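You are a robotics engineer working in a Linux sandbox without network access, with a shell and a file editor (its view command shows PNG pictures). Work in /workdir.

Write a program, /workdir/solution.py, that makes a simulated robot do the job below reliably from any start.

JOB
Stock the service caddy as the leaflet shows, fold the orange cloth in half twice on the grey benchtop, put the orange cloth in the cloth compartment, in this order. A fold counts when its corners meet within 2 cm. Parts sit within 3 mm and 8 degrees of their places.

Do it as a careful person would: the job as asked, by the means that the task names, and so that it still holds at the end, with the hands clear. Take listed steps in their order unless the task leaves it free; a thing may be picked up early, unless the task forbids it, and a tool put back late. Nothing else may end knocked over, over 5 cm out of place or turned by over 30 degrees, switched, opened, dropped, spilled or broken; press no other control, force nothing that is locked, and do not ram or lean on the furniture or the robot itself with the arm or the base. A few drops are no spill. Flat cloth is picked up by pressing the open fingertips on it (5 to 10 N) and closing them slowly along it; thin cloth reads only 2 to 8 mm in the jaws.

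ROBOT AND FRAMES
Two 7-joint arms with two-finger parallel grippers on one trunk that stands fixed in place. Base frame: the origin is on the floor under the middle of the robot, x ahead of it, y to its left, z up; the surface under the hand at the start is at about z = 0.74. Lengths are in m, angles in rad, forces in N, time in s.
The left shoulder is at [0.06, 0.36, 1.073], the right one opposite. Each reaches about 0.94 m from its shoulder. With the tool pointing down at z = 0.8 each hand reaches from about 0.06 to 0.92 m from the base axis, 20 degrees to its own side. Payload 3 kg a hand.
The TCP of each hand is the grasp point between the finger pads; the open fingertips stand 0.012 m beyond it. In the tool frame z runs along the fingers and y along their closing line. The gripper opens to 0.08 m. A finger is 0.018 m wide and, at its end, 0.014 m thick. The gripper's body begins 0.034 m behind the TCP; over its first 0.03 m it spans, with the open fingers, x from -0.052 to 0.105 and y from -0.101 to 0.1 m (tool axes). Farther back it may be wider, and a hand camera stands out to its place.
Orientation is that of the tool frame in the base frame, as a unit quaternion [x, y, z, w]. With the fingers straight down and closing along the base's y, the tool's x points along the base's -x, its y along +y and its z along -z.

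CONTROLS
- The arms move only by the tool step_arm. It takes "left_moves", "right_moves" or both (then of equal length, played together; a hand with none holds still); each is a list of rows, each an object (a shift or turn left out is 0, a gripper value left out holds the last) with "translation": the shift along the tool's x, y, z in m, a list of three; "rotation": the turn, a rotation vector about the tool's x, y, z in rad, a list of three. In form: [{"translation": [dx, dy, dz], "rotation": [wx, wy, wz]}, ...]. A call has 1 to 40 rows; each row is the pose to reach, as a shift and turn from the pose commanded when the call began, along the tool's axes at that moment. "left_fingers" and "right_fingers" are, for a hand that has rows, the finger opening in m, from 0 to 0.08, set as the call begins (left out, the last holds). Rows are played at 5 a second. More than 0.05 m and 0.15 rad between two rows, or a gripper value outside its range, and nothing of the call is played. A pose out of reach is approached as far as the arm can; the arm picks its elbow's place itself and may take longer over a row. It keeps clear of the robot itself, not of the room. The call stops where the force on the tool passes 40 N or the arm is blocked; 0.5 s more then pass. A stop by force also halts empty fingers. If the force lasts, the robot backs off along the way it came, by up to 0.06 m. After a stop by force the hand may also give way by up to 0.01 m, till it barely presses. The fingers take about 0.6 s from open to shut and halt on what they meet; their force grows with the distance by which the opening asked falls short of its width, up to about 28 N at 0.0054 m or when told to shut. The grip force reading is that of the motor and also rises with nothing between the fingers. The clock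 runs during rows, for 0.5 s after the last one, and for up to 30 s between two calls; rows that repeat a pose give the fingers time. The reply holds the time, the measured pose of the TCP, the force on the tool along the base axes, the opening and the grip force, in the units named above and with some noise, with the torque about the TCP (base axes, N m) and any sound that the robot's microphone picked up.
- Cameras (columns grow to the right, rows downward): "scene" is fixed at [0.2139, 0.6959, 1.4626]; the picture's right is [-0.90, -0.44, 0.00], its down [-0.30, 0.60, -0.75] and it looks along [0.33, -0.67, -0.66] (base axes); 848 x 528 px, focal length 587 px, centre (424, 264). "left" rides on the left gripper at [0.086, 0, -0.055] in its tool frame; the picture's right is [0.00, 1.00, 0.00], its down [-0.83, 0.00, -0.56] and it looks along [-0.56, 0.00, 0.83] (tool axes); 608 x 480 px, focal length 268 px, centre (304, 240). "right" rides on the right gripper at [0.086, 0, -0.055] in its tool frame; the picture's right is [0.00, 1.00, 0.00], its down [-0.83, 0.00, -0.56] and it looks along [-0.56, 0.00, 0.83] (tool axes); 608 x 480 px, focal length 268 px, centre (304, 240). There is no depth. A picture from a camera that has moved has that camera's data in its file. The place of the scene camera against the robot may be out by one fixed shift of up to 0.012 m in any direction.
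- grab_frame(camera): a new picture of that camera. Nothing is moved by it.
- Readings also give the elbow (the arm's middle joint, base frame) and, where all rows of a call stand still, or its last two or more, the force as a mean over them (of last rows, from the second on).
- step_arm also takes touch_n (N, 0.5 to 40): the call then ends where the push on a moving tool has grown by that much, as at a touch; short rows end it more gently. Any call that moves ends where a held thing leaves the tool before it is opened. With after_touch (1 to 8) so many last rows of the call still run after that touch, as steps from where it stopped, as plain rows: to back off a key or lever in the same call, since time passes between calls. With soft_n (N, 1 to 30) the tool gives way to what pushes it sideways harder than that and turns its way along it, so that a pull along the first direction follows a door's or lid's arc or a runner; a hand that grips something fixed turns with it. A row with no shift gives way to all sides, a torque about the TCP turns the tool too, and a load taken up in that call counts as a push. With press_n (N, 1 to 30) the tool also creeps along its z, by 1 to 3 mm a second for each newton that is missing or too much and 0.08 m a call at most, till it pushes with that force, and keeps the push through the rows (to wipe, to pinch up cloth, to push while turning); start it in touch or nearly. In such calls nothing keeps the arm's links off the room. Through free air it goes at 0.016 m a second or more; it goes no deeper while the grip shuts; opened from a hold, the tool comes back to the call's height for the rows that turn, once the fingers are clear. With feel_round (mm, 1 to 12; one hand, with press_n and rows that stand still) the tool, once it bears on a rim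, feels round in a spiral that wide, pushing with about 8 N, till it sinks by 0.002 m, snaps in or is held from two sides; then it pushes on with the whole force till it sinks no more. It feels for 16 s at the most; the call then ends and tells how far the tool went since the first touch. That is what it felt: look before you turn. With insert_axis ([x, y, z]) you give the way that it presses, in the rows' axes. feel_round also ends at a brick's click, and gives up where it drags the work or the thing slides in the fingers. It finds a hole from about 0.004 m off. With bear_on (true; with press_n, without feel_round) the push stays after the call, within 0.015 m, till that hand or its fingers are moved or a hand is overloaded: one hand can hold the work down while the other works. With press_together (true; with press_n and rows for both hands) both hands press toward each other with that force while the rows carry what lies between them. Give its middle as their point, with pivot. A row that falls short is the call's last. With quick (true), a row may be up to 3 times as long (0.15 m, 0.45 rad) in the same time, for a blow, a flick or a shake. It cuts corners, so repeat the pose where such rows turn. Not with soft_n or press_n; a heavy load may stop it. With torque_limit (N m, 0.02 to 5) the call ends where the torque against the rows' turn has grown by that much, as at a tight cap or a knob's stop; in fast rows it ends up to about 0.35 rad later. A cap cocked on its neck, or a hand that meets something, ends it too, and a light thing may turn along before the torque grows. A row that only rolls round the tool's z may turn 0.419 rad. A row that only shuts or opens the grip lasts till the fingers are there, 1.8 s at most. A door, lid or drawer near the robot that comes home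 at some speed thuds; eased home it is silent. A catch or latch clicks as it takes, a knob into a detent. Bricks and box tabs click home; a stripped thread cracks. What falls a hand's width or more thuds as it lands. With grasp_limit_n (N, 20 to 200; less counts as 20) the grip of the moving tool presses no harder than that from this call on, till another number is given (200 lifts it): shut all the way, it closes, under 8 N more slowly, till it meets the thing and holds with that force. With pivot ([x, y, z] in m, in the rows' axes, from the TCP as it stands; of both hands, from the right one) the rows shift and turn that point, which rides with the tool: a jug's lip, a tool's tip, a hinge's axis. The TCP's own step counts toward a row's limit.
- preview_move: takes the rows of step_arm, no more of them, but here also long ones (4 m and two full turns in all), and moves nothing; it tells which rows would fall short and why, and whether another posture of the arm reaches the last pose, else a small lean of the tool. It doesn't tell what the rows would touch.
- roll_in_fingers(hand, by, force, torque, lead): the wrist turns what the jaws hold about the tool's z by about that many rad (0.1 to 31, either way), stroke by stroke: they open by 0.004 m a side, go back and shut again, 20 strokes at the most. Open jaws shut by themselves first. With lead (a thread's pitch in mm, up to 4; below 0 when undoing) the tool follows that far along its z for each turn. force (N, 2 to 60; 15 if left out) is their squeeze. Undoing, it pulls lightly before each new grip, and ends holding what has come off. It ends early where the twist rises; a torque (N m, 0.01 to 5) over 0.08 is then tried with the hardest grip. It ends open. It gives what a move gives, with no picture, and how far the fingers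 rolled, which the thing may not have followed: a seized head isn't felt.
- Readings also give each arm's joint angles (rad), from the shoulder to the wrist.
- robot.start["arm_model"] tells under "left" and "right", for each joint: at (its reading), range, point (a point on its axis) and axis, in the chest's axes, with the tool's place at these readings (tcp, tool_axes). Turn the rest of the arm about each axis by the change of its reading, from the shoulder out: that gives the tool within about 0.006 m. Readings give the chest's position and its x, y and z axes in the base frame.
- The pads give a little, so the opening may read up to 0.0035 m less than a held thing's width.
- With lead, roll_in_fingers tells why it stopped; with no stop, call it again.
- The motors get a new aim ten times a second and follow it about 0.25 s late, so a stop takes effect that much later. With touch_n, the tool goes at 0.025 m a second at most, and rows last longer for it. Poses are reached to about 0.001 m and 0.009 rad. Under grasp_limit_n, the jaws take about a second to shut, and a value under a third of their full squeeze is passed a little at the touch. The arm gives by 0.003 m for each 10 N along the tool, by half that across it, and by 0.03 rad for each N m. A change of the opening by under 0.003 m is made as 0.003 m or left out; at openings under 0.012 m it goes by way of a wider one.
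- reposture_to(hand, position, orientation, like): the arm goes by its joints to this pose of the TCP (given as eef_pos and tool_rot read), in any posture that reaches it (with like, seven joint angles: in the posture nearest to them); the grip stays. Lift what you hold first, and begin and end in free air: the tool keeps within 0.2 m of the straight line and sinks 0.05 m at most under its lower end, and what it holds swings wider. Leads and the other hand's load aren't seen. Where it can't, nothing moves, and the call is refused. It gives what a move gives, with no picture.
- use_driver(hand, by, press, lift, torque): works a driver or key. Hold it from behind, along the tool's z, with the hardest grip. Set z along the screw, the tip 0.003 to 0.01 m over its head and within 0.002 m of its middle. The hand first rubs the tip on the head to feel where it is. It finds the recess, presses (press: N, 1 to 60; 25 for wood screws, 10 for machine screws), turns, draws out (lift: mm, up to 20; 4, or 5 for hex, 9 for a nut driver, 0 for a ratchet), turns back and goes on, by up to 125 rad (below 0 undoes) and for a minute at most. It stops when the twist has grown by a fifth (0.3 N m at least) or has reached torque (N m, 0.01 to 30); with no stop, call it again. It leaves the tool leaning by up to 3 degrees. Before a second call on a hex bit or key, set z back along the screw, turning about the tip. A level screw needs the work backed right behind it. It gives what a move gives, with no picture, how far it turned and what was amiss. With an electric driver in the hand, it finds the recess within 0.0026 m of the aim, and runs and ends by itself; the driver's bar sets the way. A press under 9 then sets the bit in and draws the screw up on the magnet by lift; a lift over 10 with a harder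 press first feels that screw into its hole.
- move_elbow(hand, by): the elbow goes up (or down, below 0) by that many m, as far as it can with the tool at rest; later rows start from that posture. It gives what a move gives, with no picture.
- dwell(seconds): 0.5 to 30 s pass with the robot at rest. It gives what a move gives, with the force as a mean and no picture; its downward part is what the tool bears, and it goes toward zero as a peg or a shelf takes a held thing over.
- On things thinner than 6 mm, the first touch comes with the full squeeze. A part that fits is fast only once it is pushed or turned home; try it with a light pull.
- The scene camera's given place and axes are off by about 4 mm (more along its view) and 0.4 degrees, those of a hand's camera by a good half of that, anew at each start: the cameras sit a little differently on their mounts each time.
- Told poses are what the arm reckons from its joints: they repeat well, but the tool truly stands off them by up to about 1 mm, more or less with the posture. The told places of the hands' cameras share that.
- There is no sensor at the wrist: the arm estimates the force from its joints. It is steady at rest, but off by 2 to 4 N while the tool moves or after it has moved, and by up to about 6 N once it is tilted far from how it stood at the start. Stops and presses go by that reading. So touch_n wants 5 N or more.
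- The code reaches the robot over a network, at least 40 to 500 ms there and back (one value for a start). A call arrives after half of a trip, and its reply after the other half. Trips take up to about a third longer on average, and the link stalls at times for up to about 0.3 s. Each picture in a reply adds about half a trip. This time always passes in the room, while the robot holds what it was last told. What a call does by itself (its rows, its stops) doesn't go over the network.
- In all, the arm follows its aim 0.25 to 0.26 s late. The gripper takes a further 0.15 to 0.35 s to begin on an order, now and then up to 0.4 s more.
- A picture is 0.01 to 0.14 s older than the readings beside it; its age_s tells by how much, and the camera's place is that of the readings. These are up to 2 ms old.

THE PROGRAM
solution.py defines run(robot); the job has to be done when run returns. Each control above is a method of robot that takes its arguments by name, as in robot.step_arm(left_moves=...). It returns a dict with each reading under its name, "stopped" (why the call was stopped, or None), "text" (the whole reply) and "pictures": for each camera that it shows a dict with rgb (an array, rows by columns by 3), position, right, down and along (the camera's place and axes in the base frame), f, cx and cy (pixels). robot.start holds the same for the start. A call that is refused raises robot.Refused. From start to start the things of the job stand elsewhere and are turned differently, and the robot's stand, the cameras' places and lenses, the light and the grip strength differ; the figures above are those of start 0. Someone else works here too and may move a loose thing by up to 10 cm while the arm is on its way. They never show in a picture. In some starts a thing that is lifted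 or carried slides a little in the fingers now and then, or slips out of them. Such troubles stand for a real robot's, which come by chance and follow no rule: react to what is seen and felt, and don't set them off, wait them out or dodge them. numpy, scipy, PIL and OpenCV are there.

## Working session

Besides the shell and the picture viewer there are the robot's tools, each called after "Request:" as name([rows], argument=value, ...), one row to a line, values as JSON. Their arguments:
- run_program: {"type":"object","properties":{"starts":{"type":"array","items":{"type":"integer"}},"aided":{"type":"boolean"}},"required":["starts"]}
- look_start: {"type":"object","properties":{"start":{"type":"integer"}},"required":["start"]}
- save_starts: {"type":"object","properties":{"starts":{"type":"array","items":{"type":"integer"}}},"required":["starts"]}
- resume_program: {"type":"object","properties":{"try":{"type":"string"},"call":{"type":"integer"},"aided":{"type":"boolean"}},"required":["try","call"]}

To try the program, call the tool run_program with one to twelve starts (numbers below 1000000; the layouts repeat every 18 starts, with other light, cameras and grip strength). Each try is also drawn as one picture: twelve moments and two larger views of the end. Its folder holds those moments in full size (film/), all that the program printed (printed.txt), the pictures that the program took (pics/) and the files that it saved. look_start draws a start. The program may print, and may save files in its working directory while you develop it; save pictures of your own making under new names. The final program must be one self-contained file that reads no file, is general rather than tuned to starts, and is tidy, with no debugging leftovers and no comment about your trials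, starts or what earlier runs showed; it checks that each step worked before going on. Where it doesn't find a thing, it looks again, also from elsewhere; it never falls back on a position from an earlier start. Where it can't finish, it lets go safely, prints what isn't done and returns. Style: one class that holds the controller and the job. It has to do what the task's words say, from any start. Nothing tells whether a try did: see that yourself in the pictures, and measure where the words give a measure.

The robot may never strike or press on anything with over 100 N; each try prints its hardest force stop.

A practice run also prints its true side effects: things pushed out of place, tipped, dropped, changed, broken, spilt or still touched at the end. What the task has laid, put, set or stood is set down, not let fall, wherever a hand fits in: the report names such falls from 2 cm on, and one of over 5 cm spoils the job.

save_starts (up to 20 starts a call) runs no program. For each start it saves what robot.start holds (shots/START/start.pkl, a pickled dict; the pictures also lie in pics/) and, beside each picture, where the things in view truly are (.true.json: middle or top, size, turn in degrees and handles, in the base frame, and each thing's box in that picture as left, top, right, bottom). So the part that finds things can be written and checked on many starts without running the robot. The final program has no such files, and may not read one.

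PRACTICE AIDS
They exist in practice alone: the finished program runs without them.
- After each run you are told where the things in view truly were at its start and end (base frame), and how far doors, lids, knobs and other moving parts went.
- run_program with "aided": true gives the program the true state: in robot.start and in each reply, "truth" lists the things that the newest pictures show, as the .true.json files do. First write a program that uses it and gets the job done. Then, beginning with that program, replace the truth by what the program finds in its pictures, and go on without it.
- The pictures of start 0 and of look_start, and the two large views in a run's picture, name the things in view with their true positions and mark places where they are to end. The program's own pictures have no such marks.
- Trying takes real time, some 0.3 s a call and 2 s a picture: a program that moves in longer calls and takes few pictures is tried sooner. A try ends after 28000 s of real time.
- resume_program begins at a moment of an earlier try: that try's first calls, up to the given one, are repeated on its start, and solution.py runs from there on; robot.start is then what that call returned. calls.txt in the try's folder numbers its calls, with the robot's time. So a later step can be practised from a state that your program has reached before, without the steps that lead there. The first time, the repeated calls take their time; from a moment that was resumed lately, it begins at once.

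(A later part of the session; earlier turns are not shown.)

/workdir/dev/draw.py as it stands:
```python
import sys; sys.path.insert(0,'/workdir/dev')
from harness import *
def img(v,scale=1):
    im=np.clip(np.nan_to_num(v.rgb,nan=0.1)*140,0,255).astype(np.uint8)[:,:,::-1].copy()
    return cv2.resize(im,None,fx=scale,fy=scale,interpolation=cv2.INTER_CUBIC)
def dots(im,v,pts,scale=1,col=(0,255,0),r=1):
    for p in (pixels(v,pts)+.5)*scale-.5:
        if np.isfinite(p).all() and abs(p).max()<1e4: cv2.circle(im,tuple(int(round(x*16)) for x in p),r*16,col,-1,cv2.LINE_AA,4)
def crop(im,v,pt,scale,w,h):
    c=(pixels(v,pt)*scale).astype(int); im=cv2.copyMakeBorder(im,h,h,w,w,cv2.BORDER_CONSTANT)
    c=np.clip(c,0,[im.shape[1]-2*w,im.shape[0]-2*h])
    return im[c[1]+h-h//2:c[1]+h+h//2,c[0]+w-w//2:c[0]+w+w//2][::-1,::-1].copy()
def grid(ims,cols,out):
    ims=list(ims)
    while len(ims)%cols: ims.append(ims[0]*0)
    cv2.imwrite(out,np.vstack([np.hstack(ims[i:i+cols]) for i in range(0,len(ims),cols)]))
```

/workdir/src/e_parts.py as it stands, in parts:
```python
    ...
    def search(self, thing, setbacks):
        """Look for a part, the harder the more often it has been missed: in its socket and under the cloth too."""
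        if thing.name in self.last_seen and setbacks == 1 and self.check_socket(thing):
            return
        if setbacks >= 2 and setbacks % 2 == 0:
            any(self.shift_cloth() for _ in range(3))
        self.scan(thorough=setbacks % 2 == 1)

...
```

Request:
run_program(starts=[3,9,2,12,1,4,16,5], aided=true)

```text
start 3: the program ran to its end; ended at 692 s after 327 calls; force stops 2, the hardest at 58 N; side effects: none; picture: runs/015_start3/film.png
truly, at the start (base frame, m): white cleaner bottle middle [0.561, 0.076, 0.776], turned -81.0 degrees; black battery pack middle [0.639, 0.124, 0.769], turned -73.0 degrees; green screw tube middle [0.499, 0.112, 0.769], turned -136.0 degrees; brown oil bottle middle [0.42, 0.155, 0.77], turned 130.0 degrees; yellow grease pot middle [0.674, 0.217, 0.76], turned 134.0 degrees; purple fuse box middle [0.406, 0.246, 0.76], turned 25.0 degrees; red horn box middle [0.558, 0.161, 0.761], turned -144.0 degrees; orange cloth middle [0.413, -0.062, 0.762], its own corners [[0.515, -0.057, 0.741], [0.438, -0.114, 0.741], [0.381, -0.102, 0.741], [0.415, 0.014, 0.746]], 24% lying open; grey benchtop top [0.593, -0.125, 0.74], turned -90.0 degrees; cloth compartment top [0.446, -0.403, 0.744], turned -90.0 degrees; service caddy middle [0.505, -0.403, 0.752], turned -90.0 degrees; service caddy leaflet middle [0.777, -0.063, 0.873], turned -92.0 degrees
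truly, at the end (base frame, m): white cleaner bottle middle [0.635, -0.334, 0.78], turned -15.0 degrees; black battery pack middle [0.634, -0.381, 0.773], turned 90.0 degrees; green screw tube middle [0.634, -0.428, 0.773], turned -74.0 degrees; brown oil bottle middle [0.634, -0.475, 0.774], turned -172.0 degrees; yellow grease pot middle [0.572, -0.334, 0.764], turned 134.0 degrees; purple fuse box middle [0.572, -0.381, 0.764], turned 90.0 degrees; blue servo tester middle [0.572, -0.427, 0.771], turned 90.0 degrees; red horn box middle [0.572, -0.475, 0.765], turned -89.0 degrees; orange cloth middle [0.436, -0.014, 0.744], its own corners [[0.581, -0.15, 0.745], [0.552, 0.143, 0.741], [0.365, 0.112, 0.744], [0.344, -0.132, 0.766]], 76% lying open; grey benchtop top [0.593, -0.125, 0.74], turned -90.0 degrees; cloth compartment top [0.446, -0.404, 0.744], turned -90.0 degrees; service caddy middle [0.506, -0.404, 0.752], turned -90.0 degrees; service caddy leaflet middle [0.777, -0.063, 0.873], turned -92.0 degrees
EXC RuntimeError('the cloth could not be spread out')

start 9: the program ran to its end; ended at 558 s after 247 calls; force stops 0; side effects: none; picture: runs/015_start9/film.png
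truly, at the start (base frame, m): white cleaner bottle middle [0.611, 0.02, 0.776], turned -142.0 degrees; black battery pack middle [0.64, 0.178, 0.769], turned 154.0 degrees; green screw tube middle [0.432, -0.033, 0.769], turned 119.0 degrees; brown oil bottle middle [0.414, 0.152, 0.77], turned -61.0 degrees; yellow grease pot middle [0.458, 0.078, 0.76], turned 15.0 degrees; purple fuse box middle [0.526, 0.234, 0.76], turned 18.0 degrees; blue servo tester middle [0.529, 0.036, 0.767], turned -172.0 degrees; red horn box middle [0.87, 0.243, 0.761], turned 116.0 degrees; orange cloth middle [0.471, -0.148, 0.756], its own corners [[0.539, -0.084, 0.741], [0.495, -0.191, 0.741], [0.434, -0.198, 0.774], [0.505, -0.084, 0.743]], 23% lying open; grey benchtop top [0.642, -0.125, 0.74], turned -90.0 degrees; cloth compartment top [0.496, -0.403, 0.744], turned -90.0 degrees; service caddy middle [0.555, -0.403, 0.752], turned -90.0 degrees; service caddy leaflet middle [0.836, -0.016, 0.873], turned -90.0 degrees
truly, at the end (base frame, m): white cleaner bottle middle [0.683, -0.334, 0.78], turned -73.0 degrees; black battery pack middle [0.683, -0.38, 0.773], turned -91.0 degrees; green screw tube middle [0.683, -0.426, 0.773], turned 140.0 degrees; brown oil bottle middle [0.683, -0.474, 0.774], turned -7.0 degrees; yellow grease pot middle [0.621, -0.333, 0.764], turned 0.0 degrees; purple fuse box middle [0.621, -0.38, 0.764], turned 90.0 degrees; blue servo tester middle [0.621, -0.427, 0.771], turned -89.0 degrees; red horn box middle [0.62, -0.474, 0.765], turned 89.0 degrees; orange cloth middle [0.56, 0.088, 0.745], its own corners [[0.489, -0.091, 0.741], [0.475, 0.081, 0.741], [0.518, 0.243, 0.741], [0.655, -0.007, 0.741]], 47% lying open; grey benchtop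 top [0.642, -0.125, 0.74], turned -90.0 degrees; service caddy leaflet middle [0.836, -0.016, 0.873], turned -90.0 degrees; service caddy middle [0.555, -0.403, 0.752], turned -90.0 degrees
EXC RuntimeError('the cloth could not be spread out')

start 2: the program ran to its end; ended at 617 s after 289 calls; force stops 0; side effects: none; picture: runs/015_start2/film.png
truly, at the start (base frame, m): white cleaner bottle middle [0.696, 0.245, 0.776], turned 138.0 degrees; black battery pack middle [0.511, 0.242, 0.769], turned 169.0 degrees; green screw tube middle [0.355, 0.042, 0.769], turned -119.0 degrees; brown oil bottle middle [0.385, 0.148, 0.77], turned 63.0 degrees; yellow grease pot middle [0.623, 0.245, 0.76], turned 83.0 degrees; purple fuse box middle [0.318, 0.204, 0.76], turned 102.0 degrees; blue servo tester middle [0.418, 0.062, 0.767], turned 125.0 degrees; red horn box middle [0.446, 0.188, 0.761], turned 44.0 degrees; orange cloth middle [0.41, -0.131, 0.758], its own corners [[0.507, -0.075, 0.741], [0.454, -0.155, 0.741], [0.361, -0.137, 0.765], [0.436, -0.07, 0.761]], 23% lying open; grey benchtop top [0.543, -0.125, 0.74], turned -90.0 degrees; cloth compartment top [0.396, -0.403, 0.744], turned -90.0 degrees; service caddy middle [0.455, -0.403, 0.752], turned -90.0 degrees; service caddy leaflet middle [0.652, -0.067, 0.873], turned -91.0 degrees
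truly, at the end (base frame, m): white cleaner bottle middle [0.584, -0.332, 0.78], turned -145.0 degrees; black battery pack middle [0.584, -0.379, 0.773], turned -90.0 degrees; green screw tube middle [0.584, -0.426, 0.773], turned -59.0 degrees; brown oil bottle middle [0.584, -0.473, 0.774], turned 119.0 degrees; yellow grease pot middle [0.522, -0.332, 0.764], turned 70.0 degrees; purple fuse box middle [0.521, -0.38, 0.764], turned 90.0 degrees; blue servo tester middle [0.522, -0.426, 0.771], turned 90.0 degrees; red horn box middle [0.522, -0.474, 0.765], turned 91.0 degrees; orange cloth middle [0.378, 0.048, 0.745], its own corners [[0.377, 0.242, 0.741], [0.407, -0.003, 0.74], [0.481, -0.126, 0.741], [0.265, -0.013, 0.742]], 45% lying open; grey benchtop top [0.543, -0.125, 0.74], turned -90.0 degrees; cloth compartment top [0.396, -0.403, 0.744], turned -90.0 degrees; service caddy leaflet middle [0.652, -0.067, 0.873], turned -91.0 degrees; service caddy middle [0.456, -0.403, 0.752], turned -90.0 degrees
truly, parts that move: door lever turns from 0 (shut) to 40 (open) degrees: -0 at the start, -0 to -0 on the way, -0 at the end
EXC RuntimeError('the cloth could not be spread out')

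start 12: the program ran to its end; ended at 530 s after 257 calls; force stops 2, the hardest at 54 N; side effects: none; picture: runs/015_start12/film.png
truly, at the start (base frame, m): white cleaner bottle middle [0.38, 0.059, 0.776], turned 60.0 degrees; black battery pack middle [0.579, 0.038, 0.769], turned 19.0 degrees; green screw tube middle [0.327, 0.048, 0.769], turned 25.0 degrees; brown oil bottle middle [0.337, -0.136, 0.77], turned -127.0 degrees; yellow grease pot middle [0.705, 0.097, 0.76], turned -39.0 degrees; purple fuse box middle [0.455, 0.07, 0.76], turned 64.0 degrees; blue servo tester middle [0.364, -0.023, 0.767], turned -97.0 degrees; red horn box middle [0.589, 0.171, 0.761], turned -106.0 degrees; orange cloth middle [0.467, -0.157, 0.76], its own corners [[0.568, -0.165, 0.742], [0.515, -0.214, 0.741], [0.387, -0.186, 0.741], [0.484, -0.073, 0.741]], 24% lying open; grey benchtop top [0.543, -0.225, 0.74], turned -90.0 degrees; cloth compartment top [0.396, -0.503, 0.744], turned -90.0 degrees; service caddy middle [0.455, -0.503, 0.752], turned -90.0 degrees; service caddy leaflet middle [0.736, -0.19, 0.873], turned -91.0 degrees
truly, at the end (base frame, m): white cleaner bottle middle [0.583, -0.431, 0.78], turned 119.0 degrees; black battery pack middle [0.584, -0.478, 0.773], turned 90.0 degrees; green screw tube middle [0.583, -0.525, 0.773], turned 81.0 degrees; brown oil bottle middle [0.584, -0.572, 0.774], turned -56.0 degrees; yellow grease pot middle [0.521, -0.431, 0.764], turned 5.0 degrees; purple fuse box middle [0.522, -0.479, 0.764], turned 90.0 degrees; blue servo tester middle [0.521, -0.526, 0.771], turned -90.0 degrees; red horn box middle [0.521, -0.573, 0.765], turned -89.0 degrees; orange cloth middle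 [0.375, 0.017, 0.745], its own corners [[0.487, -0.138, 0.752], [0.516, 0.123, 0.757], [0.33, 0.049, 0.741], [0.285, -0.082, 0.741]], 79% lying open; grey benchtop top [0.543, -0.225, 0.74], turned -90.0 degrees; cloth compartment top [0.396, -0.502, 0.744], turned -90.0 degrees; service caddy leaflet middle [0.736, -0.19, 0.873], turned -91.0 degrees; service caddy middle [0.455, -0.502, 0.752], turned -90.0 degrees
truly, parts that move: door lever turns from 0 (shut) to 40 (open) degrees: -0 at the start, -0 to -0 on the way, -0 at the end
EXC RuntimeError('the cloth could not be spread out')

start 1: the program ran to its end; ended at 717 s after 356 calls; force stops 1, the hardest at 40 N; side effects: none; picture: runs/015_start1/film.png
truly, at the start (base frame, m): white cleaner bottle middle [0.459, 0.33, 0.776], turned 22.0 degrees; black battery pack middle [0.608, 0.089, 0.769], turned -7.0 degrees; green screw tube middle [0.844, 0.235, 0.769], turned 165.0 degrees; brown oil bottle middle [0.642, 0.3, 0.77], turned 80.0 degrees; yellow grease pot middle [0.79, 0.235, 0.76], turned -88.0 degrees; purple fuse box middle [0.491, 0.055, 0.76], turned -73.0 degrees; blue servo tester middle [0.677, 0.07, 0.767], turned -146.0 degrees; red horn box middle [0.649, 0.13, 0.761], turned -15.0 degrees; orange cloth middle [0.601, -0.024, 0.759], its own corners [[0.705, -0.006, 0.743], [0.648, -0.066, 0.741], [0.545, -0.014, 0.741], [0.658, 0.035, 0.756]], 24% lying open; grey benchtop top [0.693, -0.075, 0.74], turned -90.0 degrees; cloth compartment top [0.546, -0.353, 0.744], turned -90.0 degrees; service caddy middle [0.605, -0.353, 0.752], turned -90.0 degrees; service caddy leaflet middle [0.879, -0.039, 0.873], turned -91.0 degrees
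truly, at the end (base frame, m): white cleaner bottle middle [0.734, -0.284, 0.78], turned -141.0 degrees; black battery pack middle [0.733, -0.331, 0.773], turned 90.0 degrees; green screw tube middle [0.734, -0.378, 0.773], turned -113.0 degrees; brown oil bottle middle [0.734, -0.425, 0.774], turned 126.0 degrees; yellow grease pot middle [0.671, -0.284, 0.764], turned -81.0 degrees; purple fuse box middle [0.671, -0.33, 0.764], turned -90.0 degrees; blue servo tester middle [0.671, -0.378, 0.771], turned -91.0 degrees; red horn box middle [0.672, -0.425, 0.765], turned 89.0 degrees; orange cloth middle [0.511, -0.024, 0.747], its own corners [[0.567, 0.038, 0.741], [0.641, -0.071, 0.743], [0.498, -0.128, 0.757], [0.438, 0.05, 0.745]], 46% lying open; grey benchtop top [0.693, -0.075, 0.74], turned -90.0 degrees; cloth compartment top [0.546, -0.354, 0.744], turned -90.0 degrees; service caddy middle [0.606, -0.354, 0.752], turned -90.0 degrees; service caddy leaflet middle [0.879, -0.039, 0.873], turned -91.0 degrees
EXC RuntimeError('the cloth could not be spread out')

start 4: the program ran to its end; ended at 614 s after 300 calls; force stops 0; side effects: none; picture: runs/015_start4/film.png
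truly, at the start (base frame, m): white cleaner bottle middle [0.388, 0.097, 0.776], turned 80.0 degrees; black battery pack middle [0.663, 0.199, 0.769], turned 95.0 degrees; green screw tube middle [0.312, 0.223, 0.769], turned 31.0 degrees; brown oil bottle middle [0.49, 0.187, 0.77], turned -139.0 degrees; yellow grease pot middle [0.513, 0.105, 0.76], turned -59.0 degrees; purple fuse box middle [0.456, 0.128, 0.76], turned 144.0 degrees; blue servo tester middle [0.264, 0.255, 0.767], turned -75.0 degrees; red horn box middle [0.6, 0.226, 0.761], turned -58.0 degrees; orange cloth middle [0.364, -0.044, 0.758], its own corners [[0.476, -0.007, 0.741], [0.392, -0.078, 0.741], [0.278, -0.062, 0.741], [0.428, -0.013, 0.767]], 25% lying open; grey benchtop top [0.543, -0.125, 0.74], turned -90.0 degrees; cloth compartment top [0.396, -0.403, 0.744], turned -90.0 degrees; service caddy middle [0.455, -0.403, 0.752], turned -90.0 degrees; service caddy leaflet middle [0.729, -0.082, 0.873], turned -91.0 degrees
truly, at the end (base frame, m): white cleaner bottle middle [0.584, -0.333, 0.78], turned 137.0 degrees; black battery pack middle [0.584, -0.38, 0.773], turned -90.0 degrees; brown oil bottle middle [0.584, -0.474, 0.774], turned -80.0 degrees; yellow grease pot middle [0.521, -0.332, 0.764], turned -42.0 degrees; purple fuse box middle [0.522, -0.379, 0.764], turned -90.0 degrees; blue servo tester middle [0.521, -0.426, 0.771], turned -90.0 degrees; red horn box middle [0.521, -0.473, 0.765], turned -90.0 degrees; orange cloth middle [0.483, 0.087, 0.757], its own corners [[0.527, 0.135, 0.755], [0.455, 0.134, 0.742], [0.467, 0.001, 0.745], [0.512, 0.172, 0.742]], 25% lying open; grey benchtop top [0.543, -0.125, 0.74], turned -90.0 degrees; cloth compartment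 top [0.396, -0.403, 0.744], turned -90.0 degrees; service caddy leaflet middle [0.729, -0.082, 0.873], turned -91.0 degrees; service caddy middle [0.456, -0.403, 0.752], turned -90.0 degrees
truly, parts that move: door lever turns from 0 (shut) to 40 (open) degrees: -0 at the start, -0 to -0 on the way, -0 at the end
EXC RuntimeError('the cloth could not be spread out')

start 16: the program ran to its end; ended at 469 s after 248 calls; force stops 0; side effects: none; picture: runs/015_start16/film.png
truly, at the start (base frame, m): white cleaner bottle middle [0.777, 0.244, 0.776], turned 81.0 degrees; black battery pack middle [0.719, 0.026, 0.769], turned 141.0 degrees; green screw tube middle [0.602, 0.112, 0.769], turned -13.0 degrees; brown oil bottle middle [0.569, 0.244, 0.77], turned 129.0 degrees; yellow grease pot middle [0.889, 0.235, 0.76], turned -57.0 degrees; purple fuse box middle [0.487, 0.254, 0.76], turned 45.0 degrees; blue servo tester middle [0.482, 0.171, 0.767], turned 153.0 degrees; red horn box middle [0.571, 0.183, 0.761], turned 55.0 degrees; orange cloth middle [0.578, -0.038, 0.757], its own corners [[0.685, -0.031, 0.743], [0.628, -0.085, 0.741], [0.532, -0.069, 0.741], [0.58, 0.05, 0.743]], 26% lying open; grey benchtop top [0.693, -0.075, 0.74], turned -90.0 degrees; cloth compartment top [0.546, -0.353, 0.744], turned -90.0 degrees; service caddy middle [0.605, -0.353, 0.752], turned -90.0 degrees; service caddy leaflet middle [0.857, -0.018, 0.873], turned -88.0 degrees
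truly, at the end (base frame, m): white cleaner bottle middle [0.733, -0.283, 0.78], turned 147.0 degrees; black battery pack middle [0.733, -0.33, 0.773], turned -89.0 degrees; green screw tube middle [0.733, -0.377, 0.773], turned 53.0 degrees; brown oil bottle middle [0.733, -0.424, 0.774], turned -141.0 degrees; yellow grease pot middle [0.672, -0.282, 0.764], turned -69.0 degrees; purple fuse box middle [0.672, -0.33, 0.764], turned 90.0 degrees; blue servo tester middle [0.671, -0.377, 0.771], turned -90.0 degrees; red horn box middle [0.672, -0.424, 0.765], turned 90.0 degrees; orange cloth middle [0.594, 0.14, 0.748], its own corners [[0.516, 0.069, 0.741], [0.649, -0.033, 0.743], [0.622, 0.096, 0.747], [0.596, 0.324, 0.743]], 42% lying open; grey benchtop top [0.693, -0.075, 0.74], turned -90.0 degrees; cloth compartment top [0.546, -0.353, 0.744], turned -90.0 degrees; service caddy leaflet middle [0.857, -0.018, 0.873], turned -88.0 degrees; service caddy middle [0.605, -0.353, 0.752], turned -90.0 degrees
truly, parts that move: door lever turns from 0 (shut) to 40 (open) degrees: -0 at the start, -0 to -0 on the way, -0 at the end
EXC RuntimeError('the cloth could not be spread out')

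start 5: the program ran to its end; ended at 533 s after 264 calls; force stops 0; side effects: none; picture: runs/015_start5/film.png
truly, at the start (base frame, m): white cleaner bottle middle [0.373, 0.054, 0.776], turned 152.0 degrees; black battery pack middle [0.698, 0.254, 0.769], turned 89.0 degrees; green screw tube middle [0.532, 0.179, 0.769], turned 71.0 degrees; brown oil bottle middle [0.423, 0.228, 0.77], turned -49.0 degrees; yellow grease pot middle [0.301, 0.086, 0.76], turned -54.0 degrees; purple fuse box middle [0.304, 0.007, 0.76], turned -100.0 degrees; blue servo tester middle [0.498, 0.258, 0.767], turned 123.0 degrees; red horn box middle [0.452, 0.111, 0.761], turned -155.0 degrees; orange cloth middle [0.389, -0.144, 0.761], its own corners [[0.489, -0.13, 0.741], [0.423, -0.193, 0.741], [0.333, -0.155, 0.743], [0.438, -0.104, 0.76]], 21% lying open; grey benchtop top [0.543, -0.125, 0.74], turned -90.0 degrees; cloth compartment top [0.396, -0.403, 0.744], turned -90.0 degrees; service caddy leaflet middle [0.698, 0.0, 0.873], turned -88.0 degrees; service caddy middle [0.455, -0.403, 0.752], turned -90.0 degrees
truly, at the end (base frame, m): white cleaner bottle middle [0.583, -0.333, 0.78], turned -149.0 degrees; black battery pack middle [0.583, -0.379, 0.773], turned 90.0 degrees; green screw tube middle [0.583, -0.427, 0.773], turned 132.0 degrees; brown oil bottle middle [0.583, -0.474, 0.774], turned 6.0 degrees; yellow grease pot middle [0.521, -0.333, 0.764], turned -46.0 degrees; purple fuse box middle [0.521, -0.379, 0.764], turned -90.0 degrees; blue servo tester middle [0.522, -0.427, 0.771], turned 90.0 degrees; red horn box middle [0.521, -0.474, 0.765], turned -90.0 degrees; orange cloth middle [0.394, 0.028, 0.743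], its own corners [[0.525, 0.184, 0.741], [0.348, 0.072, 0.757], [0.319, -0.114, 0.742], [0.534, -0.107, 0.744]], 79% lying open; grey benchtop top [0.543, -0.125, 0.74], turned -90.0 degrees; service caddy leaflet middle [0.698, 0.0, 0.873], turned -88.0 degrees; service caddy middle [0.455, -0.403, 0.752], turned -90.0 degrees
truly, parts that move: door lever turns from 0 (shut) to 40 (open) degrees: -0 at the start, -0 to -0 on the way, -0 at the end
EXC RuntimeError('the cloth could not be spread out')
```

```bash
cd /workdir; cat > dev/cs.py <<'E'
"""cs.py glob: one line per run of the cloth rounds"""
import sys,glob,re
for run in sorted(sum([glob.glob('/workdir/runs/'+g) for g in sys.argv[1:]],[])):
    ev=[];on=False
    for l in open(run+'/log.txt'):
        w=l.split()
        if 'STOCKED' in l: on=True
        if not on or len(w)<3: continue
        if w[2]=='TRUE': ev.append(f'|{w[0]}:{w[-2]}')
        elif w[2]=='PLAN': ev.append(('W' if 'whole=True' in l else 'H' if 'whole=False' in l else 'T')+re.search(r'merit=(\S+)',l).group(1)[:3])
        elif "press_n" in l and "fingers': 0.0}" in l: ev.append('w%.0f'%(1e4*float(re.search(r' w(\S+)',l).group(1)))+('!' if 'STOP' in l else ''))
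        elif 'held thing left' in l: ev.append('SLIP')
        elif 'out of reach' in l: ev.append('SHORT')
        elif 'STOP' in l and 'changed by' not in l: ev.append('STOP')
        elif w[2] in('pinch','hang','lay') and '-> False' in l: ev.append('no'+w[2])
        elif w[2] in ('FLAT',) or w[2].startswith('#'): ev.append(' '.join(w[2:]))
    print(run.split('_')[-1],' '.join(ev))
E
python dev/cs.py '015*'; python dev/cl.py 12 0.39 '015*'
```

```text
start1 |232:0.24 T0.4 w20 |244:0.38 T0.7 w14 STOP nolay |257:0.5 H1.2 SHORT nopinch |263:0.5 H1.2 SHORT nopinch |269:0.5 H1.2 SHORT nopinch |275:0.5 H1.2 w46 w19 SHORT nohang |289:0.27 W1.4 w0 nopinch |298:0.27 W1.5 w0 nopinch |307:0.27 W1.6 w19 w0 nopinch |319:0.27 W1.3 w20 w0 nopinch |331:0.27 W1.2 w19 w18 |345:0.33 H1.1 w18 w18
start12 |146:0.24 T0.6 w0 nopinch |156:0.23 T0.5 w32 |168:0.34 T0.7 w20 |180:0.34 H1.3 w24 w12 |194:0.76 H1.4 w20 w0 nopinch SHORT |206:0.76 H1.4 SHORT nopinch |212:0.76 H1.5 SHORT nopinch |218:0.76 H1.5 w20 w0 nopinch |230:0.78 H1.4 STOP nopinch |236:0.78 H1.4 STOP nopinch |242:0.78 H1.4 w20 w0 nopinch SHORT |254:0.79 W1.9 SHORT nopinch
start16 |173:0.26 T0.5 w19 |185:0.42 H1.1 SHORT nopinch |191:0.42 H1.2 STOP nopinch |197:0.42 H1.1 STOP nopinch |203:0.42 H1.1 SHORT nopinch |209:0.42 H1.1 STOP nopinch |215:0.42 H1.2 SHORT nopinch |221:0.42 H1.1 SHORT nopinch |227:0.42 H1.1 STOP nopinch |233:0.42 H1.1 STOP nopinch |239:0.42 H1.1 STOP nopinch |245:0.42 H1.1 SHORT nopinch
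start2 |176:0.23 T0.6 w0 nopinch |186:0.22 T0.5 w0 nopinch |196:0.23 T0.6 w20 |208:0.44 W1.4 w0 nopinch |217:0.45 W1.4 w0 nopinch |226:0.44 W1.3 w0 nopinch |235:0.44 H1.3 w0 nopinch |244:0.45 W1.2 w0 nopinch |253:0.45 H1.3 w0 nopinch |262:0.45 H1.1 w0 nopinch |271:0.45 H1.3 w18 w0 nopinch |283:0.45 W0.9 w0 nopinch
start3 |202:0.16 T0.5 w0 nopinch |212:0.16 T0.5 w0 nopinch |222:0.16 T0.5 w0 nopinch |232:0.16 T0.5 w0 nopinch |242:0.16 T0.5 w0 nopinch |252:0.16 T0.3 w16 |264:0.36 H0.9 w21 w14 SLIP nohang |278:0.35 H1.1 w21 w0 nopinch |290:0.34 H1.2 STOP nopinch |296:0.34 H1.1 STOP nopinch |302:0.34 H1.2 w14 w18 |316:0.64 W2.1 w23 w16
start4 |167:0.25 T0.6 w18 |179:0.38 W1.5 w36 w14 |193:0.45 T0.7 w0 nopinch |203:0.46 T0.8 w18 |215:0.47 H1.3 w16 w0 nopinch |227:0.47 H1.0 w18 w24 |241:0.89 W2.1 STOP nopinch |247:0.89 W2.3 w0 nopinch |256:0.9 W2.5 w0 nopinch |265:0.89 W2.3 w20 w0 nopinch |277:0.9 W2.6 w19 w0 nopinch |289:0.9 W2.4 w10 w18 nohang
start5 |147:0.21 T0.5 w0 nopinch |157:0.22 T0.4 w28 |169:0.4 H1.2 w0 nopinch |178:0.41 H1.3 w16 w0 nopinch |190:0.42 H1.3 w16 w21 |204:0.76 W2.3 w0 nopinch |213:0.77 W2.5 w0 nopinch |222:0.79 W2.5 w0 nopinch |231:0.8 W2.5 w0 nopinch |240:0.79 W2.3 w0 nopinch |249:0.8 W2.8 w0 nopinch |258:0.79 W2.1 w0 nopinch
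start9 |161:0.23 H0.9 SHORT nopinch |167:0.23 H1.0 SHORT nopinch |173:0.23 H0.9 SHORT nopinch |179:0.23 H0.9 SHORT nopinch |185:0.23 H0.9 SHORT nopinch |191:0.23 H0.9 SHORT nopinch |197:0.23 H1.0 SHORT nopinch |203:0.23 H1.0 SHORT nopinch |209:0.23 H0.9 SHORT nopinch |215:0.23 H0.9 w19 w54 SHORT nohang |229:0.22 T0.5 w19 |241:0.47 W2.1 w0 nopinch
```

View /tmp/a.png

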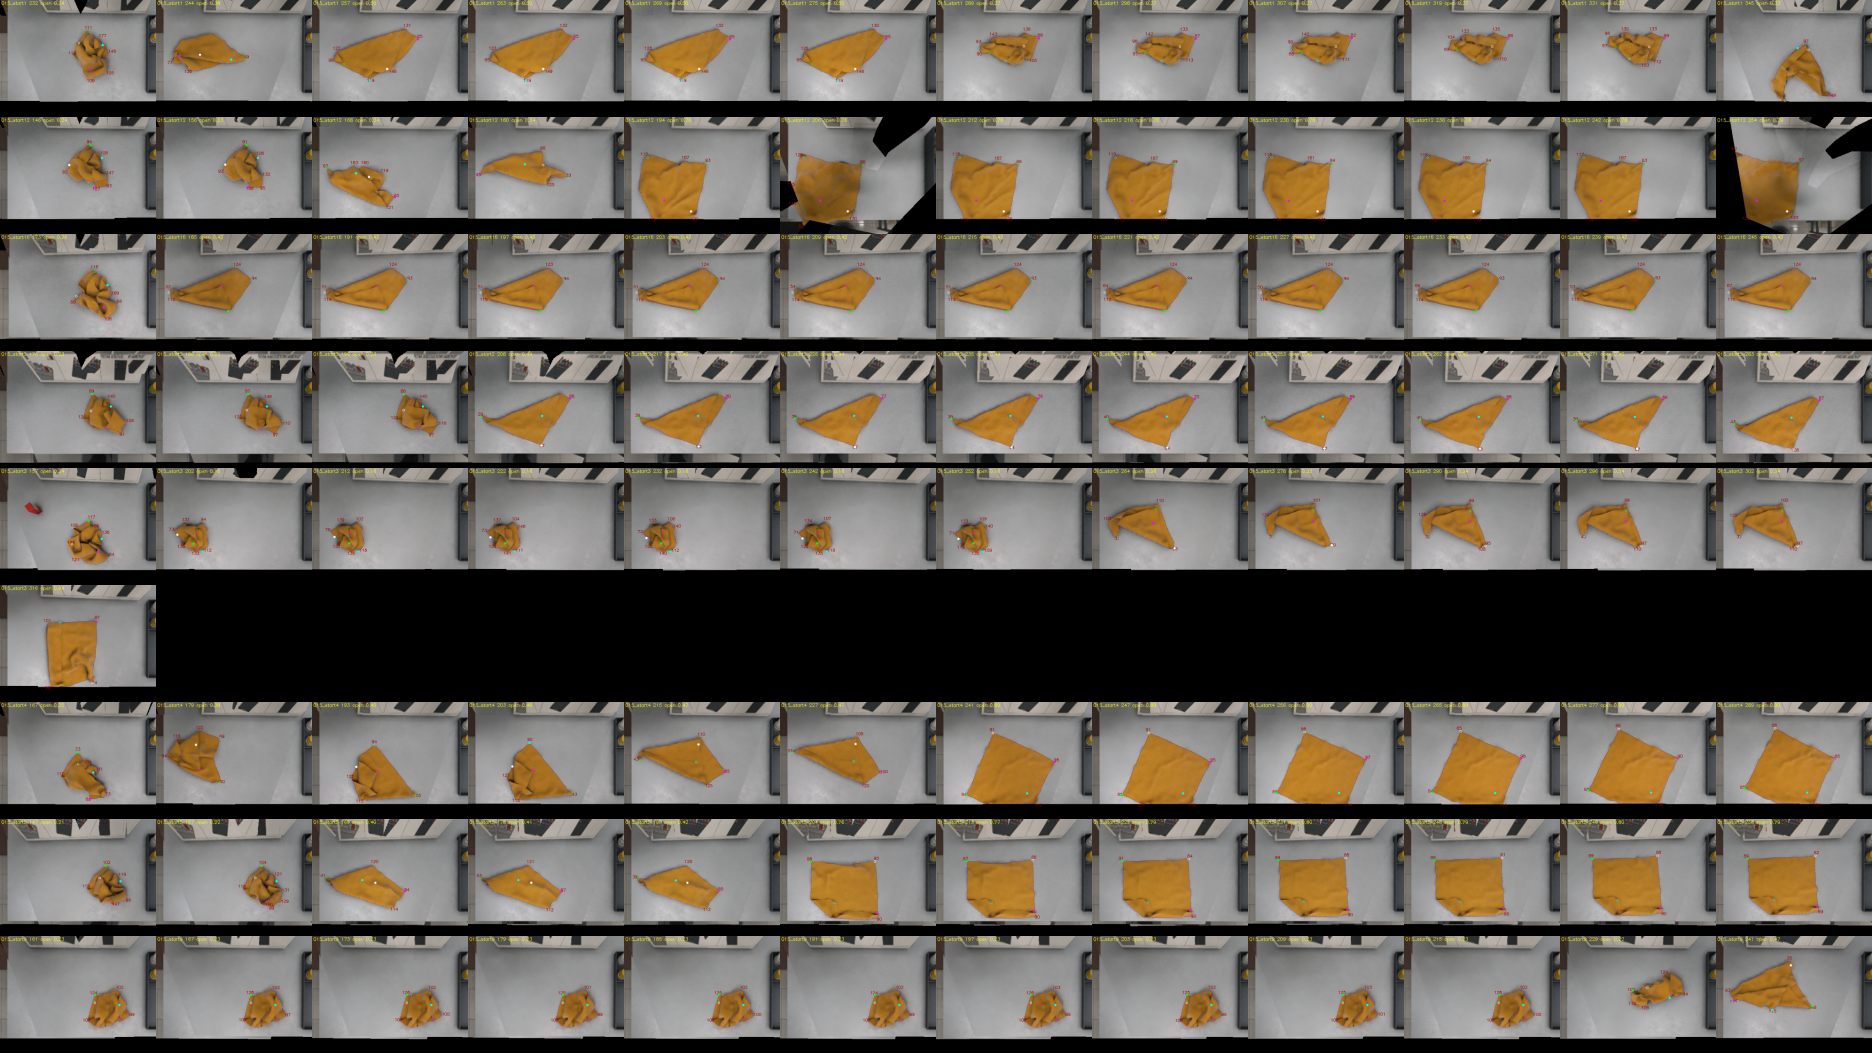

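```bash
cd /workdir; for s in 1 12 16 9 3 4; do awk '/STOCKED/{on=1} on' runs/015_start$s/log.txt | grep -A3 -m2 "out of reach\|STOP [^c]" | grep -v "release\|^--\|fingers': 0.026}  $" | cut -c1-330 | sed "s/^/$s/" | head -4; done
```

```text
1 251  488.4   . 37r r[0.5937, 0.2911, 0.7717] w0.0014 F[2.0, 0.0, 0.6]  STOP passed its limit at 40 N (the readings are f 
1 252  490.2   . 6r r[0.5929, 0.2143, 0.7933] w0.0014 F[0.4, -1.4, 0.6]   
1 254  492.9   . 2r r[0.5931, 0.2149, 0.8222] w0.0264 F[0.0, -0.3, 0.7]   
1 258  503.4   . 19r l[0.5921, 0.0751, 0.9586] w0.026 F[-1.3, 1.8, 0.2] r[0.6596, -0.0762, 0.9554] w0.0264 F[-0.4, -0.7, 1.6] {'right_fingers': 0.026, 'left_fingers': 0.026}  ['left hand out of reach, approa:row 12 (row 12: the arm would meet the other arm; short by 0.014 m and 0.07 rad)', 'right hand out of reach, appro:row 12 (
12 204  438.4   . 22r l[0.3291, -0.0792, 0.8955] w0.026 F[2.7, -1.3, 2.5] r[0.4792, -0.1123, 0.9205] w0.026 F[-0.3, 0.9, -0.9]   ['left hand out of reach, approa:row 3 (row 3: the arm would meet the other arm; short by 0.024 m and 0.0 rad)']
12 206  438.4 see_cloth -> arr(532, 2)  
12 206  438.4 TRUE [[0.485, -0.129, 0.756], [0.516, 0.124, 0.757], [0.332, 0.051, 0.741], [0.285, -0.067, 0.741]] 0.76 0.768
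12 206  438.4 PLAN {holds=(([0.475, -0.1103], 2.2414), ([0.3512, -0.0915], -0.1849)) whole=False merit=1.4804 hands=(right, left)}
16 186  368.9   . 22r l[0.5764, 0.1277, 0.9757] w0.026 F[-0.3, 1.5, 0.6] r[0.632, -0.0565, 0.9696] w0.0262 F[-1.3, -0.8, -1.2] {'right_fingers': 0.026, 'left_fingers': 0.026}  ['left hand out of reach, approa:row 11 (row 11: the arm would meet the other arm; short by 0.011 m and 0.052 rad)']
16 188  371.2   . 1r l[0.5764, 0.1278, 0.9757] w0.026 F[-0.3, 1.5, 0.7] r[0.6322, -0.0568, 0.9699] w0.0262 F[-1.5, -0.3, -1.2]   
16 192  378.5   . 22r l[0.5686, 0.1077, 0.9617] w0.026 F[0.5, 1.2, 0.0] r[0.6351, -0.049, 0.9623] w0.0262 F[-1.2, -1.8, -1.9] {'right_fingers': 0.026, 'left_fingers': 0.026} STOP the arm was blocked (arm near the other arm) 
16 194  380.8   . 1r l[0.5686, 0.1081, 0.9619] w0.026 F[-0.2, 1.2, 0.4] r[0.6346, -0.0483, 0.9626] w0.0262 F[-1.4, -1.5, -1.8]   
9 162  356.6   . 14r l[0.4137, -0.1159, 0.8959] w0.0266 F[0.6, -3.8, -1.1] r[0.4577, -0.2183, 0.8996] w0.0262 F[0.1, -1.1, 1.5] {'right_fingers': 0.026, 'left_fingers': 0.026}  ['right hand out of reach, appro:row 11 (row 11: the arm would meet the other arm; short by 0.005 m and 0.017 rad)']
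9 164  359.4   . 1r l[0.4137, -0.1158, 0.8959] w0.0266 F[0.6, -3.7, -1.0] r[0.4576, -0.2181, 0.8996] w0.0262 F[0.1, -1.2, 1.4]   
9 168  369.2   . 14r l[0.4161, -0.1144, 0.8956] w0.0266 F[2.9, -0.5, -0.2] r[0.456, -0.2189, 0.9021] w0.0262 F[0.4, 1.3, 2.5] {'right_fingers': 0.026, 'left_fingers': 0.026}  ['right hand out of reach, appro:row 11 (row 11: the arm would meet the other arm; short by 0.006 m and 0.017 rad)']
9 170  372.7   . 1r l[0.4167, -0.1142, 0.8957] w0.0266 F[3.1, -0.7, -0.1] r[0.456, -0.2188, 0.9021] w0.0262 F[0.5, 1.4, 2.5]   
3 272  571.7   . 32r l[0.5697, 0.0585, 0.7807] w0.0021 F[1.7, -1.3, -0.4] r[0.4181, -0.0088, 0.7783] w0.0 F[0.4, 2.8, -2.6]  STOP the held thing left the tool; the commanded  
3 273  573.0   . 3r l[0.5574, 0.0583, 0.7923] w0.0021 F[0.5, -0.7, 1.5] r[0.4053, -0.0087, 0.7922] w0.0 F[-2.2, 1.2, -3.8]   
3 275  576.0   . 2r l[0.5568, 0.0585, 0.8219] w0.026 F[2.0, -0.8, 2.2] r[0.4049, -0.0092, 0.8219] w0.026 F[-1.8, 3.3, -3.0]   
3 291  609.2   . 12r l[0.5605, 0.0581, 0.9408] w0.026 F[0.6, -3.3, 1.3] r[0.4478, -0.0515, 0.9394] w0.026 F[1.3, 0.3, -2.8] {'right_fingers': 0.026, 'left_fingers': 0.026} STOP passed its limit at 58 N (the readings are f 
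4 242  483.2   . 15r l[0.3029, 0.1751, 0.888] w0.0262 F[-1.7, 0.9, -0.3] r[0.545, 0.0692, 0.8877] w0.0257 F[0.6, -1.7, -1.0] {'right_fingers': 0.026, 'left_fingers': 0.026} STOP the arm was blocked (arm near the robot's bo 
4 244  485.3   . 1r l[0.3021, 0.1756, 0.8887] w0.0262 F[-2.5, 0.4, -0.6] r[0.5433, 0.0705, 0.8897] w0.0257 F[-0.7, 1.3, 1.2]   
```

```bash
cd /workdir && wc -l src/*.py dev/*.py && cat solution.py
```

```text
    82 src/a_head.py
   207 src/b_geom.py
   368 src/c_see.py
   265 src/d_ctrl.py
   469 src/e_parts.py
   204 src/f_cloth.py
    12 src/z_run.py
    46 dev/base.py
    42 dev/c1.py
    40 dev/cl.py
    17 dev/cs.py
    14 dev/dm.py
    16 dev/draw.py
    35 dev/ev.py
    18 dev/g1.py
    64 dev/g2.py
    16 dev/g3.py
    87 dev/harness.py
    16 dev/held.py
  1607 dev/job.py
    13 dev/mont.py
    18 dev/seat.py
    15 dev/show.py
    30 dev/sum.py
    12 dev/t1.py
    36 dev/t2.py
    34 dev/t3.py
    14 dev/t4.py
     8 dev/t5.py
    31 dev/t6.py
    23 dev/t7.py
  3859 total
import sys
sys.path.insert(0, '/workdir/dev')
from cl import *
def run(robot):
    job = make(robot,quiet=('lead','pinch_poses','take_cloth')); watch(job); job.spy.cap=800
    def go():
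        job.survey(); job.scan()
        for th in PARTS: job.stock(th)
        job.log('STOCKED')
        c=job.flatten(); job.log('FLAT')
        job.first_fold(c)
        ring=job.see_cloth(); c=oblong_of(ring,.14,.28,.05)
        job.second_fold(c); job.see_cloth()
    guard(job, go)
```

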